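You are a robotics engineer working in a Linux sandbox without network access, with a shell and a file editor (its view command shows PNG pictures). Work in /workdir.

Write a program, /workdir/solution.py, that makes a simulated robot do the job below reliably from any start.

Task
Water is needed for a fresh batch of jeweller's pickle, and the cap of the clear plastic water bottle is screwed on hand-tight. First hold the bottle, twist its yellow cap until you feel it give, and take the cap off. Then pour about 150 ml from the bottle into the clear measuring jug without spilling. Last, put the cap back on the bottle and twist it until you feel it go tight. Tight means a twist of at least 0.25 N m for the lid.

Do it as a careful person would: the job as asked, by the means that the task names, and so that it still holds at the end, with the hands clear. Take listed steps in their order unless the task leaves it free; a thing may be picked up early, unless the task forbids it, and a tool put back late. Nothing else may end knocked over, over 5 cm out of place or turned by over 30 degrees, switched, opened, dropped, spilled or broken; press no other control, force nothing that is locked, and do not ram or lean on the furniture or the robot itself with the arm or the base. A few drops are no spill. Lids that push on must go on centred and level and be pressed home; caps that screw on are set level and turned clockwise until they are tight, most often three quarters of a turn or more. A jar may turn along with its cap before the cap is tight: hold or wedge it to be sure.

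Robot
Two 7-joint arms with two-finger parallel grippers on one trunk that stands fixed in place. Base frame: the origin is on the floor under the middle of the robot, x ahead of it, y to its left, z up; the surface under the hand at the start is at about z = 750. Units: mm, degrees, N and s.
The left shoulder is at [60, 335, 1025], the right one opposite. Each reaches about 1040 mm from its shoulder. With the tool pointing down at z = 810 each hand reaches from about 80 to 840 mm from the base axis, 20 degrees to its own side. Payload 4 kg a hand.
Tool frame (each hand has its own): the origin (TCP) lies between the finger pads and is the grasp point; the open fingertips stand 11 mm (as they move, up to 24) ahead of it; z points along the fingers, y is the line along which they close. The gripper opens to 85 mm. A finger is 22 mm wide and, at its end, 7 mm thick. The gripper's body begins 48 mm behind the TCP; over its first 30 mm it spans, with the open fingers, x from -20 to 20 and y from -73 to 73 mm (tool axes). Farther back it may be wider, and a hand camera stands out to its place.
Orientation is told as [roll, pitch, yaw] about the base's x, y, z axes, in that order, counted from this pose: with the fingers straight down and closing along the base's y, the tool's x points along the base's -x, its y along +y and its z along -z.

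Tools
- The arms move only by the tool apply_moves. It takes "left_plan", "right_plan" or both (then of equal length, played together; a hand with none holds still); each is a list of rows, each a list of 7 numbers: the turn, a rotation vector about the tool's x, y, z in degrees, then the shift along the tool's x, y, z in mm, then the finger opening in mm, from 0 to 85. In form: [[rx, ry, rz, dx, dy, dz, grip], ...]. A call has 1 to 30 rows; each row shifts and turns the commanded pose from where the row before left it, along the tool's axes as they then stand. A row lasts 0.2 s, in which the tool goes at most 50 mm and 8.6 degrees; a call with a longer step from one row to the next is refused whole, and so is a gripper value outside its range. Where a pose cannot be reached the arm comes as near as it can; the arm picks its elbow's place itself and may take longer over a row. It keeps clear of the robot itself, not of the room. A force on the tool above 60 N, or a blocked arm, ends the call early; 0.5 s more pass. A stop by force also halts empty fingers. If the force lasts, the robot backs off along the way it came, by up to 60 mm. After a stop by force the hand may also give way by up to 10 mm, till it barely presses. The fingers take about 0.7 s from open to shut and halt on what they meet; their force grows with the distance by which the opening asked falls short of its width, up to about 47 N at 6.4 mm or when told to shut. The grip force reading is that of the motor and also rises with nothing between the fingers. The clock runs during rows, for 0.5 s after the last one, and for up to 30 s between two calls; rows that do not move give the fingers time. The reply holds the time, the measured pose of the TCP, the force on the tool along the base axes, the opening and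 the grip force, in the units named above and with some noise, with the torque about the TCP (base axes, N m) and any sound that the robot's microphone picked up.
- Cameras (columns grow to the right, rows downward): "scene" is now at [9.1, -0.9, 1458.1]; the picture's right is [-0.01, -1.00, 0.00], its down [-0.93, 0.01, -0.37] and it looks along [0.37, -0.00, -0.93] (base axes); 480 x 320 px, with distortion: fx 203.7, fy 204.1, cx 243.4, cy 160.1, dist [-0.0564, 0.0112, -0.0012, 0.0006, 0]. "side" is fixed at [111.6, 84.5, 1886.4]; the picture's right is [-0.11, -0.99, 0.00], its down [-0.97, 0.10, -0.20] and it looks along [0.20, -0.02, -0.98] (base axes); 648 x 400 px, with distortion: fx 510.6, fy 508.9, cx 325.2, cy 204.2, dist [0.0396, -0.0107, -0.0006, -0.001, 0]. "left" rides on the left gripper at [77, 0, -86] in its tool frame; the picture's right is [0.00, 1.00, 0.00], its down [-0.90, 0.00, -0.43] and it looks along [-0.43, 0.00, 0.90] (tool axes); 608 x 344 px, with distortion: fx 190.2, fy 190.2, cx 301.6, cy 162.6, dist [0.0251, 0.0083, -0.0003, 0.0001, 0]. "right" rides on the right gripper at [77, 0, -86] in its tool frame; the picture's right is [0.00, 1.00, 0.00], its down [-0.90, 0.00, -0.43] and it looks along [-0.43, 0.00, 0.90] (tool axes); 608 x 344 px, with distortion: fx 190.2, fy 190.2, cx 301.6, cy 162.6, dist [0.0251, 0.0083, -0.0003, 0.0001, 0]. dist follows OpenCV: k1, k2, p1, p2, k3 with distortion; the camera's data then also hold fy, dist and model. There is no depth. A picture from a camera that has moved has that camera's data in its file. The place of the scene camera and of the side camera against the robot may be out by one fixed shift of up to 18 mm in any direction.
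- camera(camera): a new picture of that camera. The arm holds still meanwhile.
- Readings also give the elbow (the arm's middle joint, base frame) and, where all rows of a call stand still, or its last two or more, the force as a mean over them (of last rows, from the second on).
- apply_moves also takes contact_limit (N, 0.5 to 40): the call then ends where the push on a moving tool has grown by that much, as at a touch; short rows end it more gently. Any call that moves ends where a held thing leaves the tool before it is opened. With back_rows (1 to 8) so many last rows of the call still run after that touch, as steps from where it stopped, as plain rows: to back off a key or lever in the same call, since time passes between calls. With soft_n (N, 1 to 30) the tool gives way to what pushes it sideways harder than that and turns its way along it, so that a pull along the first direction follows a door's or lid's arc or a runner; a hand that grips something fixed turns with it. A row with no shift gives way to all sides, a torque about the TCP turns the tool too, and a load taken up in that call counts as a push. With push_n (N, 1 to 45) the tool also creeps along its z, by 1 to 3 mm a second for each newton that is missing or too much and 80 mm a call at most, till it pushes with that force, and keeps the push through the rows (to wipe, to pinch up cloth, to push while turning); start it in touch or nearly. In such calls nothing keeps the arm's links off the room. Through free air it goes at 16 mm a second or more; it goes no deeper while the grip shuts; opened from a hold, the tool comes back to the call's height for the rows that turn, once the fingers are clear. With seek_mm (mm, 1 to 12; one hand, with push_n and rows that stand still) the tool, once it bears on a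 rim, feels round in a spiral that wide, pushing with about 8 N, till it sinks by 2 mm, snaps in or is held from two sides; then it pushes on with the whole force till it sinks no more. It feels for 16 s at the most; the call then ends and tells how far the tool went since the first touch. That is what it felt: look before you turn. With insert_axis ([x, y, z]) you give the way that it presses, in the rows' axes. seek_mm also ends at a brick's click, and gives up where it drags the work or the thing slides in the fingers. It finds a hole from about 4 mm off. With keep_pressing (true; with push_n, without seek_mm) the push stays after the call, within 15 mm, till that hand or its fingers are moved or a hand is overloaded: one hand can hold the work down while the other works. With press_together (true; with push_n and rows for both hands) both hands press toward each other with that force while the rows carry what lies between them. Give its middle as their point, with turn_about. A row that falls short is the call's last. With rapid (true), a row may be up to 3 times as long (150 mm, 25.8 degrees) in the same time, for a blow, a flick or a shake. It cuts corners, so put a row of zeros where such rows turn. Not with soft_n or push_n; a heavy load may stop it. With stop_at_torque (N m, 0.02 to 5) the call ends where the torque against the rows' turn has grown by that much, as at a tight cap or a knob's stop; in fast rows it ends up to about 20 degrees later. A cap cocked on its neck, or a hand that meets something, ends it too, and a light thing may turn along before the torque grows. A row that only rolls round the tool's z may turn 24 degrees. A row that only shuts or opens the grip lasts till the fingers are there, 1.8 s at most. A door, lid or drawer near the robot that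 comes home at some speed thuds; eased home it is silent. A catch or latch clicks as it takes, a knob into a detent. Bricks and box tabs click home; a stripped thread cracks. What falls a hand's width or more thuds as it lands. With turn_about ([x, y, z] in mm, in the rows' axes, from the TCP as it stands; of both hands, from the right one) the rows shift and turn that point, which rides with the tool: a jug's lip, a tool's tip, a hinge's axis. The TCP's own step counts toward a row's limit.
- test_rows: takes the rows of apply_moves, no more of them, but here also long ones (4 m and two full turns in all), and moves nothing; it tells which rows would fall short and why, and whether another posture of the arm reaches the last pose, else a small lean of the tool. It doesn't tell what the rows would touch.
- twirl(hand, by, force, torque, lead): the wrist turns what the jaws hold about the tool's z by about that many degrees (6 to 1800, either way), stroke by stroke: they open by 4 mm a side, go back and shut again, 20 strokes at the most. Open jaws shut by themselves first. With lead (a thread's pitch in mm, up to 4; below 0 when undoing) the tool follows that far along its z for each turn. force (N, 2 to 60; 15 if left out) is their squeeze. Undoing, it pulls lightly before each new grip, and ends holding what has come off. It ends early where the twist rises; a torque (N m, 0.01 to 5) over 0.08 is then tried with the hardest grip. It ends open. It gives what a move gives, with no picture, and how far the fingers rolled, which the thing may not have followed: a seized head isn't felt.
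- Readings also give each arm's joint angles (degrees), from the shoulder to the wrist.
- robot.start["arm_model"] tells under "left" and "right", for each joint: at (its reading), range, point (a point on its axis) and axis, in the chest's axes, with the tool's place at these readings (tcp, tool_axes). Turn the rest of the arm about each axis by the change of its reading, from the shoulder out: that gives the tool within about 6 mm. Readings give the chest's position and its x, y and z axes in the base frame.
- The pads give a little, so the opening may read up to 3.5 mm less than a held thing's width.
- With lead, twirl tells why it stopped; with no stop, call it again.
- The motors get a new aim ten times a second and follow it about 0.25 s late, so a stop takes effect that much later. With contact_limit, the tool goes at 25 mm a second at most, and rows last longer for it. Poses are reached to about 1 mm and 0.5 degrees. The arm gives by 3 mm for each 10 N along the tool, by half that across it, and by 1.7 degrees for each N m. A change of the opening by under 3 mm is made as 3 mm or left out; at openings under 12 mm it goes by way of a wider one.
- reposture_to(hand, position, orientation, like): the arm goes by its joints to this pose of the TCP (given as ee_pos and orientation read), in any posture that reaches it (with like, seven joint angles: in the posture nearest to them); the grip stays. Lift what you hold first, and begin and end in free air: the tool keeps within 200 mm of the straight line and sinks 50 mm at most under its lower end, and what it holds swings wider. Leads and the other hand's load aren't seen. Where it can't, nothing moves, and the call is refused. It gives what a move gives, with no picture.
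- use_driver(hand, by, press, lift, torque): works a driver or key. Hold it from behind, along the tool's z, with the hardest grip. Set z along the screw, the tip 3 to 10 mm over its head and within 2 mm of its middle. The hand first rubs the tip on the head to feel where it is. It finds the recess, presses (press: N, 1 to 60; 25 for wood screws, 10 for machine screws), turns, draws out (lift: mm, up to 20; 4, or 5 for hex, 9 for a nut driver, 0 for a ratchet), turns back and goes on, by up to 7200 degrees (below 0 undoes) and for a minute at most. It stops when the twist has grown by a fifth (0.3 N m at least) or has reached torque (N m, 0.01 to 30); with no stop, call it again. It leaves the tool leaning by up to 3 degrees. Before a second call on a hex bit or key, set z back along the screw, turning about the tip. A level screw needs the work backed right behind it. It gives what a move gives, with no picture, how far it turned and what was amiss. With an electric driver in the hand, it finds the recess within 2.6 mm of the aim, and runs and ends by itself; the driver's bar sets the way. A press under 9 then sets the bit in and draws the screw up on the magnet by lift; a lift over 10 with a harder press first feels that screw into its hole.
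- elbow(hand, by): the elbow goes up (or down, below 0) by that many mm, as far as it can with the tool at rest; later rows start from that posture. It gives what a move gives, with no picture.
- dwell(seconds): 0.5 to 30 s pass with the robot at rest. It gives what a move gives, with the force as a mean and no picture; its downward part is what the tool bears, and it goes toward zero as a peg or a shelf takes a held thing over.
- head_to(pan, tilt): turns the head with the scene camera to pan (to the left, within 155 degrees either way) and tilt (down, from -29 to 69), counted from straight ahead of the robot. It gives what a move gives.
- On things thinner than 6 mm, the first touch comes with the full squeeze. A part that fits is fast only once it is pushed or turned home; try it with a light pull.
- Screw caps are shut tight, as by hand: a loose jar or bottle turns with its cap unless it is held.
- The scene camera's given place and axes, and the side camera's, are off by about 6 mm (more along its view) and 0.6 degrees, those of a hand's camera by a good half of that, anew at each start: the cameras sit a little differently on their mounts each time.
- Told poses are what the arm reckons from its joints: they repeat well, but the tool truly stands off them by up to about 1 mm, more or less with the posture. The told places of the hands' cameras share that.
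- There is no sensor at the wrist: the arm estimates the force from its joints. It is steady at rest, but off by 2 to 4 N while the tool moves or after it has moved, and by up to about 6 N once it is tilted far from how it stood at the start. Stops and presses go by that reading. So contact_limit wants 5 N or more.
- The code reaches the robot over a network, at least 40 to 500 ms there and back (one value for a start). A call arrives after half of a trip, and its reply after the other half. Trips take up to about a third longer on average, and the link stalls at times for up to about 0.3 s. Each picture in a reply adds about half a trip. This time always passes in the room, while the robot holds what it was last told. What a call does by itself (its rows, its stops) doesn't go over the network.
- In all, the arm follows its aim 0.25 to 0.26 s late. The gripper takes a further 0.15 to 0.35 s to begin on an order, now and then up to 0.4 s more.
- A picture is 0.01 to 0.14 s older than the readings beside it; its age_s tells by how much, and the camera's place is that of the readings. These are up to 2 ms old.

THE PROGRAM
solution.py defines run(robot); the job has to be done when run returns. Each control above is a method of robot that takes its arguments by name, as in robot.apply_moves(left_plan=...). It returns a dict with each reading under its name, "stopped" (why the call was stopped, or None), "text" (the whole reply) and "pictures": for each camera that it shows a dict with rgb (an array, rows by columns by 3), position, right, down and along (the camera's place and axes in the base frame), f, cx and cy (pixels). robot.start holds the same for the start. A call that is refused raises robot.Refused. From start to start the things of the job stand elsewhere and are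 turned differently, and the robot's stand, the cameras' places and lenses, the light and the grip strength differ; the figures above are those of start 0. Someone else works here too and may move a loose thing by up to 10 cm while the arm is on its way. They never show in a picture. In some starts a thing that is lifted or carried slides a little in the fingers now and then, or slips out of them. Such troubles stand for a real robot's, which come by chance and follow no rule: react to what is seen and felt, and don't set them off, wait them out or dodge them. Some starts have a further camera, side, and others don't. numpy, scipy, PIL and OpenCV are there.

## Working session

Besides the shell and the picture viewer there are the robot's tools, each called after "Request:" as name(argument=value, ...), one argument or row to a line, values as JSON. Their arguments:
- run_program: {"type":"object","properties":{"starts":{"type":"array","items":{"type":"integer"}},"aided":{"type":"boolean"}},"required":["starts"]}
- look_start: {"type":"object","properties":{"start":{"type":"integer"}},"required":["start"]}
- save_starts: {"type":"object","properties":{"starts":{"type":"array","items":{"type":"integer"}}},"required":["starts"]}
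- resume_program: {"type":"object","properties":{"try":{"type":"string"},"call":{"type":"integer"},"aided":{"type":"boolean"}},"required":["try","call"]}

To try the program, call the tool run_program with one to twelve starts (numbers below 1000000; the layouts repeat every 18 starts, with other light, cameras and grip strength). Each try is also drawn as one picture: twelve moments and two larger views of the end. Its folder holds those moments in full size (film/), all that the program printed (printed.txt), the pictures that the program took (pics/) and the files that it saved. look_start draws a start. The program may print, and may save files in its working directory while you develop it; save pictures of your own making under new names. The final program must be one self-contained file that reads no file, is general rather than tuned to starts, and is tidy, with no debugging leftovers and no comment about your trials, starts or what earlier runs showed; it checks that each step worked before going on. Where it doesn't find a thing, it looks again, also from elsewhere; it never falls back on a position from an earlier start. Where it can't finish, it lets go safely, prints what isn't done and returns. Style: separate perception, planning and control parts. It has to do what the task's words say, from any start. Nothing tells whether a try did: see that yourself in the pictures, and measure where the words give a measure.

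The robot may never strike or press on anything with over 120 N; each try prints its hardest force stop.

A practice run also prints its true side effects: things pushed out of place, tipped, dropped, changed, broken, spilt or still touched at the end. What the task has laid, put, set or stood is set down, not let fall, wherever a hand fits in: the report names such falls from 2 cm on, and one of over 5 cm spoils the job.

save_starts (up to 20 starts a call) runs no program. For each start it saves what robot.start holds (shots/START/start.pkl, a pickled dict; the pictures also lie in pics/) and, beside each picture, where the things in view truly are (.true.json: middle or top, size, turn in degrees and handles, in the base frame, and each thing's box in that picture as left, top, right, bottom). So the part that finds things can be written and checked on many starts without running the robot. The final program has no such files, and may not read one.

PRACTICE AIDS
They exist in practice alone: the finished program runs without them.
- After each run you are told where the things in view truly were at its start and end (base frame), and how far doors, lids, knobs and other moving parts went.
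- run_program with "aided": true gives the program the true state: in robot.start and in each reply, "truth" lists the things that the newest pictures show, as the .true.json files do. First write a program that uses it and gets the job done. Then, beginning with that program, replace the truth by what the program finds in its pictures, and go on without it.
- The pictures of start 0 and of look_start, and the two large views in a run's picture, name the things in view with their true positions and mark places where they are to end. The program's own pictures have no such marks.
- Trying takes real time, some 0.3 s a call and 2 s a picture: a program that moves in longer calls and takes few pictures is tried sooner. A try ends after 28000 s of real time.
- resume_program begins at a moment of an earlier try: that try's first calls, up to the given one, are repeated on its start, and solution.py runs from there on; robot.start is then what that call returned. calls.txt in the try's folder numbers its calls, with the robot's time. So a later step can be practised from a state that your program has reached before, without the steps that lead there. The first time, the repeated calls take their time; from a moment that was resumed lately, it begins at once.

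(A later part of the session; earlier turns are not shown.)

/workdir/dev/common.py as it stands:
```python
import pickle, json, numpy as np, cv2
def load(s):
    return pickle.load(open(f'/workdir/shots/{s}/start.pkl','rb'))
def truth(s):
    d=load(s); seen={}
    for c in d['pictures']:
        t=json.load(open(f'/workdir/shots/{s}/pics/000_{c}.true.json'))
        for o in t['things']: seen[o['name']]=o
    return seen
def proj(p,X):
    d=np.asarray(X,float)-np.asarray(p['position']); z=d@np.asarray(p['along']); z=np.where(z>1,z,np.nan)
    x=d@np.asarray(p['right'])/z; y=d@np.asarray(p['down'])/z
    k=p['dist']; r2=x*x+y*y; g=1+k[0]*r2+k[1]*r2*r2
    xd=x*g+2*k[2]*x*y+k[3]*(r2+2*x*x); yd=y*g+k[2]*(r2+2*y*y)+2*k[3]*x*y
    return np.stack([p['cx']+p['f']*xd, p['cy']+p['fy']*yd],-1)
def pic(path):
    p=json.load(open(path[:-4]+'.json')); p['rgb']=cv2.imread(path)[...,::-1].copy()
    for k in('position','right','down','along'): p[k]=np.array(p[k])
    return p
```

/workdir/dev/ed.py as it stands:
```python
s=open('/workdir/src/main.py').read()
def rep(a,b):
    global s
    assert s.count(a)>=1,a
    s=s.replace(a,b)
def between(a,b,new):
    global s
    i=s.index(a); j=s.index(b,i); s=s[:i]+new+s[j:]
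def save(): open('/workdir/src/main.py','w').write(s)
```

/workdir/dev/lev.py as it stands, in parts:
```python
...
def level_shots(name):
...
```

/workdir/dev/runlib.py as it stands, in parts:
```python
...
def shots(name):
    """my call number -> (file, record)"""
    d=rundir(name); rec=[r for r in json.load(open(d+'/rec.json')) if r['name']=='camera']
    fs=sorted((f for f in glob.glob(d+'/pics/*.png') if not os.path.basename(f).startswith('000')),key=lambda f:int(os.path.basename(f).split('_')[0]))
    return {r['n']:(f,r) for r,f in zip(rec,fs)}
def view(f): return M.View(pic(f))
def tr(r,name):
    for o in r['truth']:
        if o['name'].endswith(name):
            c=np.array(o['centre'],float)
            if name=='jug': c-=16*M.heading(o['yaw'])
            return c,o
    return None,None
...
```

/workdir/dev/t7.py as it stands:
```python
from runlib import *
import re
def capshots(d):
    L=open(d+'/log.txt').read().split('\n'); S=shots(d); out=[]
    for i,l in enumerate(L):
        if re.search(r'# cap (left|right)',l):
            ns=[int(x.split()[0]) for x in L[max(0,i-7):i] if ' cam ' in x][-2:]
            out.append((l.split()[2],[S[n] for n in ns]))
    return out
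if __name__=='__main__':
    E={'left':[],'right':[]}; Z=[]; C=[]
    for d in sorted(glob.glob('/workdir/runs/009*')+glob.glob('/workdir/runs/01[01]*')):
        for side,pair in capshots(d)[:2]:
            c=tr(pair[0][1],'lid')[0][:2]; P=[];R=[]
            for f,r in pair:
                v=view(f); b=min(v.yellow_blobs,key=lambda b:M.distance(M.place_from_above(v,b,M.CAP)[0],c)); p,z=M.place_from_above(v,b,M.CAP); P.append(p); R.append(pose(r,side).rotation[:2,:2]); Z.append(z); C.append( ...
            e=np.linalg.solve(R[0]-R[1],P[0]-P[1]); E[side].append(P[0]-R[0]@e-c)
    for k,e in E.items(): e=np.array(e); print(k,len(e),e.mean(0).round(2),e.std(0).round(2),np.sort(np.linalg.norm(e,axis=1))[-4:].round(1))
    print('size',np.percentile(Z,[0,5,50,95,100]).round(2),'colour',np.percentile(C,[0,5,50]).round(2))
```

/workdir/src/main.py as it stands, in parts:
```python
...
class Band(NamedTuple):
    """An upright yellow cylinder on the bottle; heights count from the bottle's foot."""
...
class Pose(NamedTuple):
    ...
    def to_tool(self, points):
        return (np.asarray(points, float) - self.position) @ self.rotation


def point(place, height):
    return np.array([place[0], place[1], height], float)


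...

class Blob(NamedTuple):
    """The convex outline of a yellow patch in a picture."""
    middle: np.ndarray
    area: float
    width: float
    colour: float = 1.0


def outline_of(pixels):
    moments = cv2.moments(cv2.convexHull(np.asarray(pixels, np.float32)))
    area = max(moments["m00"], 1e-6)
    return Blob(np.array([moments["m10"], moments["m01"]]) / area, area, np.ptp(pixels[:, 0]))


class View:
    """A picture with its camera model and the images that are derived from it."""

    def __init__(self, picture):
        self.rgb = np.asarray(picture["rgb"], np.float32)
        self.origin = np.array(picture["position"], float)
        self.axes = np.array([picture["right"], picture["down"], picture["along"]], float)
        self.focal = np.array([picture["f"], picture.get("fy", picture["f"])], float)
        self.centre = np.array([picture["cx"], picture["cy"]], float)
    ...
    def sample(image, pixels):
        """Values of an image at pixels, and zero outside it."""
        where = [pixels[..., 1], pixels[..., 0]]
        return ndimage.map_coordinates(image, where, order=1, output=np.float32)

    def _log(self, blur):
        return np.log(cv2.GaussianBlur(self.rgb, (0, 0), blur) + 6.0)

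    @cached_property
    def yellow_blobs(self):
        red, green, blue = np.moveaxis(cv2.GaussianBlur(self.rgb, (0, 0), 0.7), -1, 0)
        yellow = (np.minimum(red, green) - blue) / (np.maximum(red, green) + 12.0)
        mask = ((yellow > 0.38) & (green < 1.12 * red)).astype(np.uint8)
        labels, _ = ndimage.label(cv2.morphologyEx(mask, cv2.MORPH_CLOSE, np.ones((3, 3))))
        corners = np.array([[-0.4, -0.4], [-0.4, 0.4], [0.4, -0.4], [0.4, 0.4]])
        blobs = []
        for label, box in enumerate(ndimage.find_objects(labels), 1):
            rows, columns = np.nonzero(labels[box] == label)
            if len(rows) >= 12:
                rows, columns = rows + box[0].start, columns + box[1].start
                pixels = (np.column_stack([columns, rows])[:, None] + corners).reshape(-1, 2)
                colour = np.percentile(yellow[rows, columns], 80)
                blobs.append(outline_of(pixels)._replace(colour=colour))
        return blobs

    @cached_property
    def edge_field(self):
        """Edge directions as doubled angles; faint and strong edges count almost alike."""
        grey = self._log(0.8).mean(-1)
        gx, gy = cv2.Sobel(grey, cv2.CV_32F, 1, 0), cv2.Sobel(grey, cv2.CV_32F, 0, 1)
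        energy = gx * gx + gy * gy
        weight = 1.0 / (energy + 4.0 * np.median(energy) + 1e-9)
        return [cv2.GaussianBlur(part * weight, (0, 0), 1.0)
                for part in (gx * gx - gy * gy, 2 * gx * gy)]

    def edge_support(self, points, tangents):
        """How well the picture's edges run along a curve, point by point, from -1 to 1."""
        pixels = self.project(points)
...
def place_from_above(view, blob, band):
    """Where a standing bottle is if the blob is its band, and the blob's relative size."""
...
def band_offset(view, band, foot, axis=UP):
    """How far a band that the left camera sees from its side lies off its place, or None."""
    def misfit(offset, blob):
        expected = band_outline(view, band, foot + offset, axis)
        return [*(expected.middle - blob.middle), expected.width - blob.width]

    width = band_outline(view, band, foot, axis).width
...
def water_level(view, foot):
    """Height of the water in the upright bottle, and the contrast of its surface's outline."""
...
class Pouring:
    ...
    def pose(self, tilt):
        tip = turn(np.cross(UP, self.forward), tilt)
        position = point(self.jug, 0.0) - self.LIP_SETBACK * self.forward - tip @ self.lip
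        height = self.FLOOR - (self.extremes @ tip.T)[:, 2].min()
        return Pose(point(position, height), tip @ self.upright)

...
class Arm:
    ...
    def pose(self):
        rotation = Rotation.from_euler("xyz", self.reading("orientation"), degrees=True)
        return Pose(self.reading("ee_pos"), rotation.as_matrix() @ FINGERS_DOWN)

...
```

View /workdir/dev/m0.png

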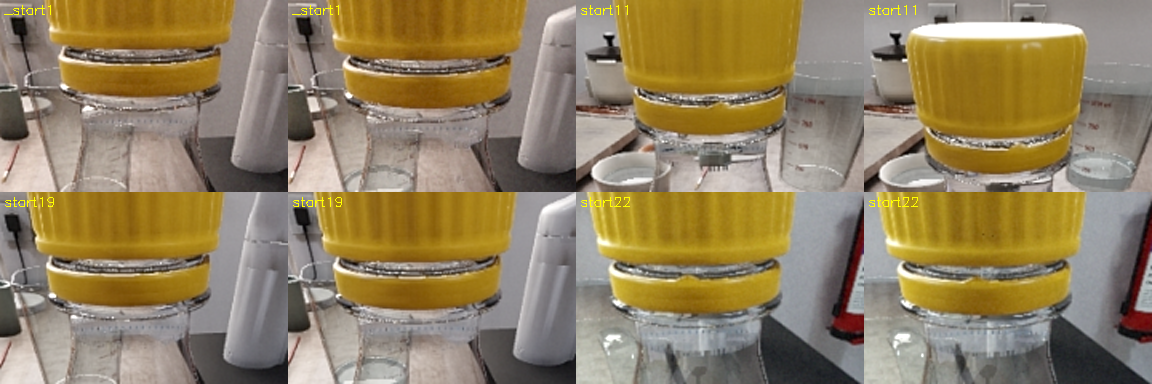

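```bash
cd /workdir/src && cp main.py main_v1.py && cat > /tmp/e.py <<'E'
from ed import *
between('class Blob(NamedTuple):','class View:','''class Blob(NamedTuple):
    """The convex outline of a yellow patch in a picture, in pixels."""
    middle: np.ndarray
    area: float
    width: float
    bottom: float
    colour: float = 1.0


def outline_of(pixels):
    moments = cv2.moments(cv2.convexHull(np.asarray(pixels, np.float32)))
    area = max(moments["m00"], 1e-6)
    middle = np.array([moments["m10"], moments["m01"]]) / area
    return Blob(middle, area, np.ptp(pixels[:, 0]), pixels[:, 1].max())


''')
between('    def yellow_blobs(self):','    @cached_property\n    def edge_field','''    def yellow_blobs(self):
        """Patches of the cap's yellow, with the pale parts that glare has washed out."""
        zoom = 2
        fine = cv2.resize(cv2.GaussianBlur(self.rgb, (0, 0), 0.7), None, fx=zoom, fy=zoom)
        red, green, blue = np.moveaxis(fine, -1, 0)
        yellow = (np.minimum(red, green) - blue) / (np.maximum(red, green) + 12.0)
        strong = ndimage.binary_closing((yellow > 0.38) & (green < 1.12 * red), np.ones((5, 5)))
        hue = (green - blue - 0.6 * abs(red - green)) / (green + 12.0)
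        pale = ndimage.binary_opening((hue > np.median(hue) + 0.07) & ~strong, np.ones((9, 9)))
        pale_labels, _ = ndimage.label(pale)
        pale_patches = ndimage.value_indices(pale_labels, ignore_value=0)
        blobs = []
        for rows, columns in ndimage.value_indices(ndimage.label(strong)[0], ignore_value=0).values():
            if len(rows) < 12 * zoom ** 2:
                continue
            pixels = np.column_stack([columns, rows])
            colour = np.percentile(yellow[rows, columns], 80)
            beside = pale_labels[np.clip(rows[:, None] + (-4, 4), 0, len(pale) - 1), columns[:, None]]
            for label in np.unique(beside[beside > 0]):
                patch = pale_patches[label]
                if (len(patch[0]) < 3 * len(rows) and green[patch].mean() > green[rows, columns].mean()
                        and columns.min() - 4 <= patch[1].min() <= patch[1].max() <= columns.max() + 4):
                    pixels = np.concatenate([pixels, np.column_stack(patch[::-1])])
            corners = pixels[:, None] + np.array([[0.2, 0.2], [0.2, 0.8], [0.8, 0.2], [0.8, 0.8]])
            blobs.append(outline_of(corners.reshape(-1, 2) / zoom - 0.5)._replace(colour=colour))
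        return blobs

''')
rep('''        return [*(expected.middle - blob.middle), expected.width - blob.width]
''','''        return [expected.middle[0] - blob.middle[0], expected.bottom - blob.bottom,
                expected.width - blob.width]
''')
save()
E
PYTHONPATH=../dev python3 /tmp/e.py && cd ../dev && python3 -c "import scipy; print(scipy.__version__)" && python3 t7.py && cat > t8.py <<'E'
from lev import *
import time
for s,n in ((8,27),(9,24),(17,24)):
    f,r=shots(f'011_start{s}')[n]; v=view(f); t=time.time(); b=max(v.yellow_blobs,key=lambda b:b.area); p,z=M.place_from_above(v,b,M.CAP); print(s,z.round(2),(p-tr(r,'lid')[0][:2]).round(1),M.band_offset(v,M.CAP,M.point(tr(r,'lid')[0],750)).round(1),round(time.time()-t,2))
for d in sorted(glob.glob('/workdir/runs/009*')+glob.glob('/workdir/runs/01[01]*')):
    try: LS=level_shots(d)
    except Exception: continue
    if not LS: continue
    o=''; O=[]
    for k,v,f,r in LS:
        off=M.band_offset(v,M.RING,f); O.append(off@pose(r,'left').rotation); o+=' %.1f'%M.water_level(v,f+off)[0]
    print(d[-11:],o,'|',O[0].round(1),' '.join('%+.1f%+.1f%+.1f'%tuple(x-O[0]) for x in O[1:]))
E
python3 t8.py
```

```text
1.16.1
left 28 [-0.02 -0.58] [0.68 0.52] [1.4 1.5 1.7 1.9]
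right 19 [-0.29  0.3 ] [0.68 0.74] [1.5 1.6 1.7 1.8]
size [0.93 0.95 1.02 1.08 1.1 ] colour [0.63 0.65 0.69]
8 0.94 [ 1.1 -7.2] [  1.2 -17.6  -7.2] 0.11
9 0.64 [-3.3  5. ] [  5.1 -26.1 -20.4] 0.1
17 1.02 [ 4.2 -2.9] [1.6 6.2 8.4] 0.09
/009_start0  133.0 132.0 105.0 84.5 84.5 | [-0.9 -0.4 -0. ] +0.3-1.3+1.2 +0.9-0.6+2.5 +0.8+0.2+2.1 +0.7-1.3+1.2
/009_start1  128.0 129.0 102.0 87.5 83.0 84.0 | [3.3 2.9 7.5] -0.5-0.7-1.0 -0.2+0.8+0.5 -1.5+0.0-1.8 -1.6+0.0-2.3 -1.8-1.5-3.8
/009_start2  124.5 124.5 94.0 71.5 72.0 | [ 1.1  0.  -2.8] +0.3+0.6+1.6 +0.2+0.3+1.8 +0.8+0.8+3.3 +0.7+1.0+2.7
/009_start5  132.5 131.5 104.5 84.5 84.5 | [ 0.8 -0.1  4.2] +0.2+0.9+2.1 +0.1+1.2+1.8 -0.6+1.1+1.2 +0.3+2.0+1.9
/009_start7  126.0 126.5 99.0 78.0 77.5 | [4.5 3.1 0.2] +0.1+0.3+0.8 +0.2+1.0+0.9 +0.6+1.6+1.4 +0.6+0.5+1.3
010_start13  130.0 131.0 100.5 82.5 82.5 | [ 0.  -5.8  8.2] +0.1-0.3-1.2 +0.7+0.3+0.5 +0.9+0.6+1.3 +0.6+0.2+0.4
010_start14  102.0 100.5 68.0 48.0 51.0 | [-4.4 -2.4  1.9] +1.9-0.4-1.0 +2.1+0.8-0.0 +1.8+1.6+1.5 +0.7+1.6+1.5
010_start15  104.5 105.0 71.5 49.5 51.5 | [ 1.8 -5.7 -1.4] +0.1-1.2-0.4 +0.4-2.3-0.6 +0.3-1.1+0.7 +0.3-0.6-0.3
/010_start4  116.0 115.5 83.0 66.5 59.0 70.5 | [-8.1  3.   2.3] +0.5-1.3+1.3 -0.1+0.3+0.8 +0.3-0.3+1.0 -0.7+0.5-2.4 -6.4+1.3-8.0
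/010_start6  137.0 138.0 110.0 91.5 91.5 | [ 1.3 -4.4 -3.5] -0.2-1.2-1.0 +0.5+0.5+0.2 +0.2+1.4-0.2 +0.1+0.9+0.2
011_start10  120.0 121.0 88.0 87.5 82.0 67.5 | [ 2.7 -2.9  7.1] -1.3+0.3-0.7 -3.1+2.6-4.7 -13.3+1.7-8.8 -15.1+1.7-11.3 -12.9+0.4-5.8
011_start11  101.5 102.5 96.5 68.5 65.0 43.5 | [-2.8 -2.5  7.4] -2.5+2.6-0.4 -7.3+1.1-9.6 -7.1+1.3-8.9 -6.3+1.2-7.3 -5.6+1.7+0.4
011_start12  119.5 118.0 77.5 62.5 63.5 | [-4.4  0.5  2.9] +0.1+1.0+3.7 +0.3+2.5+2.5 +0.5+3.3+3.2 +0.2+2.9+2.3
011_start16  130.5 132.0 88.5 78.0 75.5 | [0.5 4.  4.1] -0.3-0.2-0.8 +0.2-0.7+2.4 +0.6+1.4+0.6 +0.5-1.5+2.0
011_start19  137.5 137.0 100.0 81.5 82.0 | [ 0.2 -2.1  2.9] +0.1-1.2+0.6 -0.9+1.5+1.1 +0.5+0.4+1.5 +0.0-0.6+1.4
011_start22  119.0 119.5 88.5 65.0 64.0 | [-0.6 -3.6  2.2] -0.1-1.1-1.1 -0.3-0.5-0.3 -0.1-1.1-0.2 +0.6-0.9+0.9
/011_start3  118.5 118.5 82.0 64.0 62.5 | [-2.7  2.1 13.3] +0.1-1.0-1.0 +0.2+0.0+0.4 +0.3-0.3+0.5 +0.6-0.8+1.1
011_start33  128.0 128.0 90.0 76.5 77.0 | [ 1.6 -1.6 -1.2] +0.3-0.8+0.6 +0.3+0.1-0.2 +0.4-1.1-0.2 +0.3+0.9+0.6
011_start42  119.0 119.5 81.0 66.0 67.0 | [ 6.9  0.6 -3. ] -0.2-0.5+0.4 +0.2+0.3+1.3 -0.0+0.2+1.3 +0.4-0.0+0.1
```

```bash
cd /workdir/src && cat > /tmp/e.py <<'E'
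from ed import *
between('    def yellow_blobs(self):','    @cached_property\n    def edge_field','''    def yellow_blobs(self):
        """Patches of the cap's yellow, each cut out where its colour has fallen by half."""
        zoom = 2
        fine = cv2.resize(cv2.GaussianBlur(self.rgb, (0, 0), 0.7), None, fx=zoom, fy=zoom)
        red, green, blue = np.moveaxis(fine, -1, 0)
        chroma = np.minimum(red, green) - blue
        purity = chroma / (np.maximum(red, green) + 12.0)
        pure = ndimage.binary_closing((purity > 0.38) & (green < 1.12 * red), np.ones((5, 5)))
        labels, _ = ndimage.label(pure)
        corners = np.array([[0.2, 0.2], [0.2, 0.8], [0.8, 0.2], [0.8, 0.8]])
        blobs = []
        for label, spans in enumerate(ndimage.find_objects(labels), 1):
            box = tuple(slice(max(span.start - 4, 0), span.stop + 4) for span in spans)
            core = labels[box] == label
            if core.sum() < 12 * zoom ** 2:
                continue
            ground, body = np.median(chroma[box][~core]), np.percentile(chroma[box][core], 25)
            rows, columns = np.nonzero(ndimage.binary_dilation(core, iterations=3)
                                       & (chroma[box] >= min(body, (ground + body) / 2)))
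            pixels = np.column_stack([columns + box[1].start, rows + box[0].start])
            outline = outline_of((pixels[:, None] + corners).reshape(-1, 2) / zoom - 0.5)
            blobs.append(outline._replace(colour=np.percentile(purity[box][core], 80)))
        return blobs

''')
save()
E
PYTHONPATH=../dev python3 /tmp/e.py && cd ../dev && python3 t7.py && sed -i "s/o+=' %.1f'%M.water_level(v,f+off)\[0\]/o+=' %.1f\/%.1f'%(M.water_level(v,f+off)[0],M.water_level(v,f+pose(r,'left').rotation@O[0])[0])/" t8.py && python3 t8.py
```

```text
left 28 [ 0.33 -0.67] [0.63 0.53] [1.5 1.7 1.7 1.8]
right 19 [ 0.26 -0.23] [0.66 0.66] [1.2 1.2 1.3 1.4]
size [0.94 0.95 0.99 1.04 1.06] colour [0.63 0.65 0.69]
8 0.76 [ 0.2 -1.8] [  0.3 -18.   -6.7] 0.05
9 0.7 [-3.2  4.1] [  2.7 -17.9 -13.7] 0.04
17 0.72 [1.4 5.9] [  7.4 -15.8 -13.7] 0.04
/009_start0  133.0/133.0 132.5/134.0 106.5/109.0 85.5/87.5 85.0/88.0 | [-0.9 -0.9 -1.1] +0.4-0.3+1.2 +0.9+0.4+2.5 +0.9+1.3+2.5 +0.7-0.2+1.8
/009_start1  128.5/128.5 128.5/128.0 101.5/101.5 87.5/84.0 83.5/79.5 84.0/79.0 | [3.3 2.3 7.2] -0.5+0.2+0.2 -0.2+0.7+0.5 -1.5-0.2-1.8 -1.7-0.1-2.7 -1.9-0.7-3.5
/009_start2  125.0/125.0 125.0/125.5 94.5/95.5 73.0/76.0 72.5/75.5 | [ 1.1  0.7 -3. ] +0.3-0.5+0.6 +0.2-0.9+0.8 +0.7-0.2+2.1 +0.7+0.1+2.2
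/009_start5  132.0/132.0 132.5/132.5 105.5/105.0 86.0/84.5 86.0/86.5 | [0.8 0.7 4.5] +0.1-0.5+0.2 -0.1+0.3-0.5 -0.8-0.4-0.4 +0.3+0.7-0.3
/009_start7  127.0/127.0 127.0/127.5 99.5/100.5 79.0/81.0 78.5/80.5 | [ 4.4  3.7 -0.9] +0.1-0.7+0.7 +0.2+0.1+1.0 +0.6+0.5+1.3 +0.5+0.5+1.2
010_start13  130.5/130.5 130.5/131.0 100.0/101.5 82.0/84.5 83.0/84.0 | [ 0.  -6.6  7.7] +0.1-0.4-0.9 +0.7+0.4+1.1 +0.9+0.5+1.5 +0.6+0.1+0.4
010_start14  100.0/100.0 100.5/100.0 68.5/68.5 49.0/49.5 48.5/50.5 | [-2.7 -2.6  2. ] +0.1+0.4-0.4 +0.3+1.7+0.6 +0.1+1.7+0.4 +0.8+1.6+1.0
010_start15  105.0/105.0 105.5/106.0 72.5/73.0 51.5/52.0 53.0/53.0 | [ 1.9 -6.2 -2.5] -0.2-1.5+0.2 +0.1-2.5-0.0 +0.1-0.8+0.3 +0.3-0.7-0.2
/010_start4  116.5/116.5 116.0/117.5 83.5/84.5 67.5/68.5 60.5/56.0 71.0/50.5 | [-8.   2.7  1.4] +0.6-0.9+1.1 -0.0+0.3+0.5 +0.2-0.3+1.0 -0.7+0.5-2.6 -6.3+1.3-7.8
/010_start6  137.5/137.5 138.0/138.0 109.5/111.0 91.5/92.0 91.5/92.0 | [ 1.3 -4.9 -4.1] -0.2-1.3-0.3 +0.6+0.4+0.8 +0.1+1.2+0.4 +0.1+0.8+0.4
011_start10  120.5/120.5 121.5/120.0 88.0/80.5 88.0/61.5 82.5/50.0 69.5/44.0 | [ 2.6 -2.6  6.4] -1.2-0.1-1.3 -3.0+1.5-4.3 -13.2+0.7-8.6 -14.8+0.6-11.3 -12.5+0.5-6.9
011_start11  102.5/102.5 103.0/100.0 97.5/80.0 69.5/49.0 66.0/48.0 45.5/38.5 | [-2.7 -1.5  6. ] -2.5+1.0-0.1 -7.3-0.3-9.4 -6.9+0.7-8.6 -6.4+0.5-6.7 -5.5+0.7+0.4
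011_start12  120.5/120.5 119.0/120.0 78.5/79.5 64.0/66.5 64.0/65.5 | [-4.3  1.6  3.2] +0.1-0.3+1.4 +0.2+0.7+0.9 +0.4+1.6+1.2 +0.2+1.5+1.3
011_start16  130.0/130.0 130.5/130.0 90.5/90.5 76.5/78.0 76.5/77.5 | [0.5 2.6 3.7] -0.2-0.3-0.7 +0.1+1.7+0.9 +0.6+1.4+0.9 +0.5+0.9+0.5
011_start19  137.5/137.5 137.5/138.0 100.0/100.0 81.5/84.0 82.5/83.5 | [ 0.1 -2.8  2.6] +0.1-0.7+0.3 -0.8+1.5+1.2 +0.6+1.1+1.5 +0.2+0.0+1.1
011_start22  119.5/119.5 120.0/120.0 89.0/88.5 65.5/65.5 65.0/67.0 | [-0.5 -3.7  1.2] -0.0-1.1-1.1 -0.3-0.5-0.3 -0.1-1.2+0.1 +0.6-0.9+0.9
/011_start3  119.0/119.0 118.5/119.0 83.0/83.5 65.0/66.0 63.5/65.5 | [-2.6  1.9 11.8] +0.1-0.6+0.1 +0.2+0.4+0.5 +0.3+0.0+0.5 +0.5+0.2+1.5
011_start33  129.0/129.0 128.0/129.5 90.0/91.5 76.5/79.5 77.5/79.0 | [ 1.8 -0.9 -2.4] +0.0-0.9+1.7 +0.1-0.1+1.2 +0.3-1.3+1.0 +0.3-0.1+0.8
011_start42  120.0/120.0 120.0/120.0 82.0/83.0 67.0/68.5 67.5/68.5 | [ 6.7  0.5 -4.1] -0.2-0.4+0.2 +0.2+0.5+1.3 -0.0+0.4+1.1 +0.4+0.0+1.0
```

```bash
cd /workdir/dev && python3 - <<'E'
from runlib import *
B=M.Band(16.,0.,13.)
for d in sorted(glob.glob('/workdir/runs/009*')+glob.glob('/workdir/runs/01[01]*')):
    S=shots(d); held=[(n,f,r) for n,(f,r) in S.items() if r['camera']=='right' and 25<r['r']['right_width']<36]
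    if len(held)<2: continue
    O=[];T=[]
    for n,f,r in (held[0],held[1],held[-1]):
        p=pose(r,'right'); O.append(M.band_offset(view(f),B,p.position-23*M.UP)@p.rotation); T.append(p.to_tool(tr(r,'lid')[0]))
    print(d[-11:],O[0].round(1),(O[1]-O[0]).round(1),(O[2]-O[0]).round(1),'true',(T[2]-T[0]).round(1))
E
grep -E 'R apply(3[03]|4|1) ' ../runs/011_start22/log.txt | sed -n '/push_n/,$p' | cut -c1-110 | head -16
```

```text
/009_start0 [-5.7 -0.3  9.6] [ 2.7  0.  -3.8] [-0.8 -0.4  0.3] true [-0.8 -0.1  0.9]
/009_start1 [-9.7  0.8 13.1] [-2.7 -1.2  2.8] [-1.7 -0.3 -3.5] true [ 0.1  0.6 -4.7]
/009_start2 [-5.   2.2 11.4] [ 3.1 -0.8 -3.8] [-1.9 -0.4  2.3] true [-0.1 -1.5  0.2]
/009_start5 [-15.2   0.1   8.3] [ 6.3  0.2 -6.9] [-0.1 -0.2 -0.5] true [-0.7 -0.6 -1.1]
/009_start7 [-15.5   2.2  16.3] [ 4.8 -1.6 -5. ] [-0.1 -0.5 -0.3] true [ 0.8 -0.8 -0. ]
010_start13 [-2.  -0.9  9.3] [-0.3 -0.7 -1.3] [-0.4 -0.6 -1.2] true [ 0.3  0.2 -0.2]
010_start14 [-14.5   1.3  21.9] [ 4.6 -0.5 -5.4] [ 4.6 -0.5 -5.4] true [-0.6  0.8 -0.4]
010_start15 [-11.8  -2.4  19.8] [ 6.4  0.6 -9. ] [ 6.7  0.6 -8.9] true [ 0.  -0.4 -0.7]
/010_start4 [-20.2   0.   23.5] [  9.   -1.1 -19.7] [  8.7  -1.2 -19.8] true [ 0.5  0.3 -9.3]
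/010_start6 [-14.4  -0.4  22.6] [ 5.9  0.2 -8.2] [ 5.9  0.3 -8.3] true [-0.2  0.2 -0.9]
011_start10 [-17.9   0.4  15.5] [ 7.2 -0.7 -6.2] [ 0.2 -0.2  0.6] true [-0.2  0.1  0.8]
011_start11 [-7.3  0.1  8.7] [ 1.1  0.9 -2.5] [ 0.3 -0.1 -0.4] true [ 0.8 -0.1 -0.5]
011_start12 [-18.7   0.7  15. ] [ 5.4 -0.2 -3.5] [ 0.3 -0.1 -0.2] true [-0.4  0.7  0. ]
011_start16 [-8.6  5.  10.9] [ 4.5 -1.3 -5.8] [-0.4  0.1 -0.2] true [-0.6  0.4 -0.5]
011_start19 [-10.5   0.4  16.7] [ 3.2  1.1 -4.6] [-1.3 -0.5  1.5] true [0.1 0.4 0. ]
011_start22 [-9.5 -1.5 12. ] [ 5.4 -0.6 -6.6] [ 0.5  0.1 -0.1] true [-0.7  0.1  0.2]
/011_start3 [-9.4  0.4 14. ] [ 3.5 -0.7 -2.2] [-1.3  0.   1.3] true [-0.3 -0.7  0.8]
011_start33 [-15.5  -2.2  21.4] [10.3  0.6 -9.1] [ 0.2 -0.2  0.7] true [0.3 0.7 0.4]
011_start42 [-21.1  -2.   23.1] [10.3  1.  -8.7] [ 0.   0.4 -0.1] true [ 0.6  0.7 -0.5]
89 R apply4 push_n=5 t=189 p 214.4 185.2 985.5 o 0.4 0.1 -42 F -1.5 -0.1 5.4 M 0.2 -0.24 0.11 w 31.2 q 74 33 0
91 R apply30 stop_at=0.4 t=195 p 216.3 184.9 985.4 o -0.1 -0.1 -160 F -0.6 0.5 4.4 M -0.08 -0.13 -0.06 w 31.2 
93 R apply1  t=198 p 214.4 185.3 982.6 o 0.2 0.2 -171.7 F -0.7 0.3 -0.6 M 0.12 -0.14 0.03 w 44.1 q 90 36 31 72
95 R apply1  t=201 p 214.9 185.6 983.2 o 0.3 -0.1 -41.8 F -2.1 0.3 0.4 M 0.02 -0.34 0.04 w 32.7 q 53 39 -39 70
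96 R apply30 stop_at=0.4 t=208 p 216.3 184.1 983.2 o 0.2 0.3 -160 F 3.1 -0.6 -0.5 M -0.09 -0.13 -0.03 w 32.7 q
98 R apply1  t=210 p 214.7 185.2 982.8 o 0.1 -0.1 -171.8 F -0.3 -0.6 -0.6 M 0.32 0 -0.1 w 44.4 q 69 34 -8 71 4
100 R apply1  t=214 p 214.7 185.1 982.6 o 0.1 0.1 -41.7 F -1.3 0.2 -0.4 M -0.11 -0.23 -0.08 w 31.2 q 50 42 -48
101 R apply30 stop_at=0.4 t=221 p 216.3 184.6 982.1 o -0.1 0.2 -160.2 F 2.3 0.4 -2 M 0.1 -0.43 0.01 w 31.2 q 6
103 R apply1  t=224 p 216.6 184.6 981.6 o -0.2 0.2 -172 F -2.5 -0.8 -0.5 M 0.26 -0.42 0.04 w 44.4 q 64 35 -16 
105 R apply1  t=228 p 214.4 185.2 982.5 o 0 0.1 -41.8 F -0.8 -1.2 -0.6 M 0.27 -0.2 -0.12 w 31.5 q 47 44 -54 70
106 R apply30 stop_at=0.4 t=236 p 216.3 184.7 981.8 o -0.1 0.4 -160.1 F 2.4 0.4 0.2 M 0.01 -0.13 0.19 w 31.5 q
108 R apply1  t=238 p 216.2 184.8 981.8 o -0.1 0.1 -174.3 F 2 -0.8 -0.3 M -0.06 -0.55 0.33 w 31.5 q 61 36 -22 
109 R apply1  t=239 p 216 184.3 981.7 o -0.2 0.1 -177.4 F 2.6 0.2 -0.9 M -0.05 -0.19 0.36 w 31.5 q 61 36 -22 7
110 R apply1  t=240 p 215.9 184.6 981.7 o -0.2 0.3 179.6 F 1.2 -1.2 0.3 M 0.11 -0.59 0.61 w 31.5 q 62 35 -21 7
111 R apply1  t=240 p 216 184.6 981.7 o -0.1 0.3 176.8 F 0.7 -1 -0.4 M 0.08 -0.5 0.44 w 31.5 q 62 35 -20 71 12
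112 R apply1  t=241 p 214.9 184.4 981.8 o -0.1 0.3 174.7 F 1 -1.9 -0.3 M 0.2 -0.44 0.91 w 31.5 q 63 35 -19 71 
```

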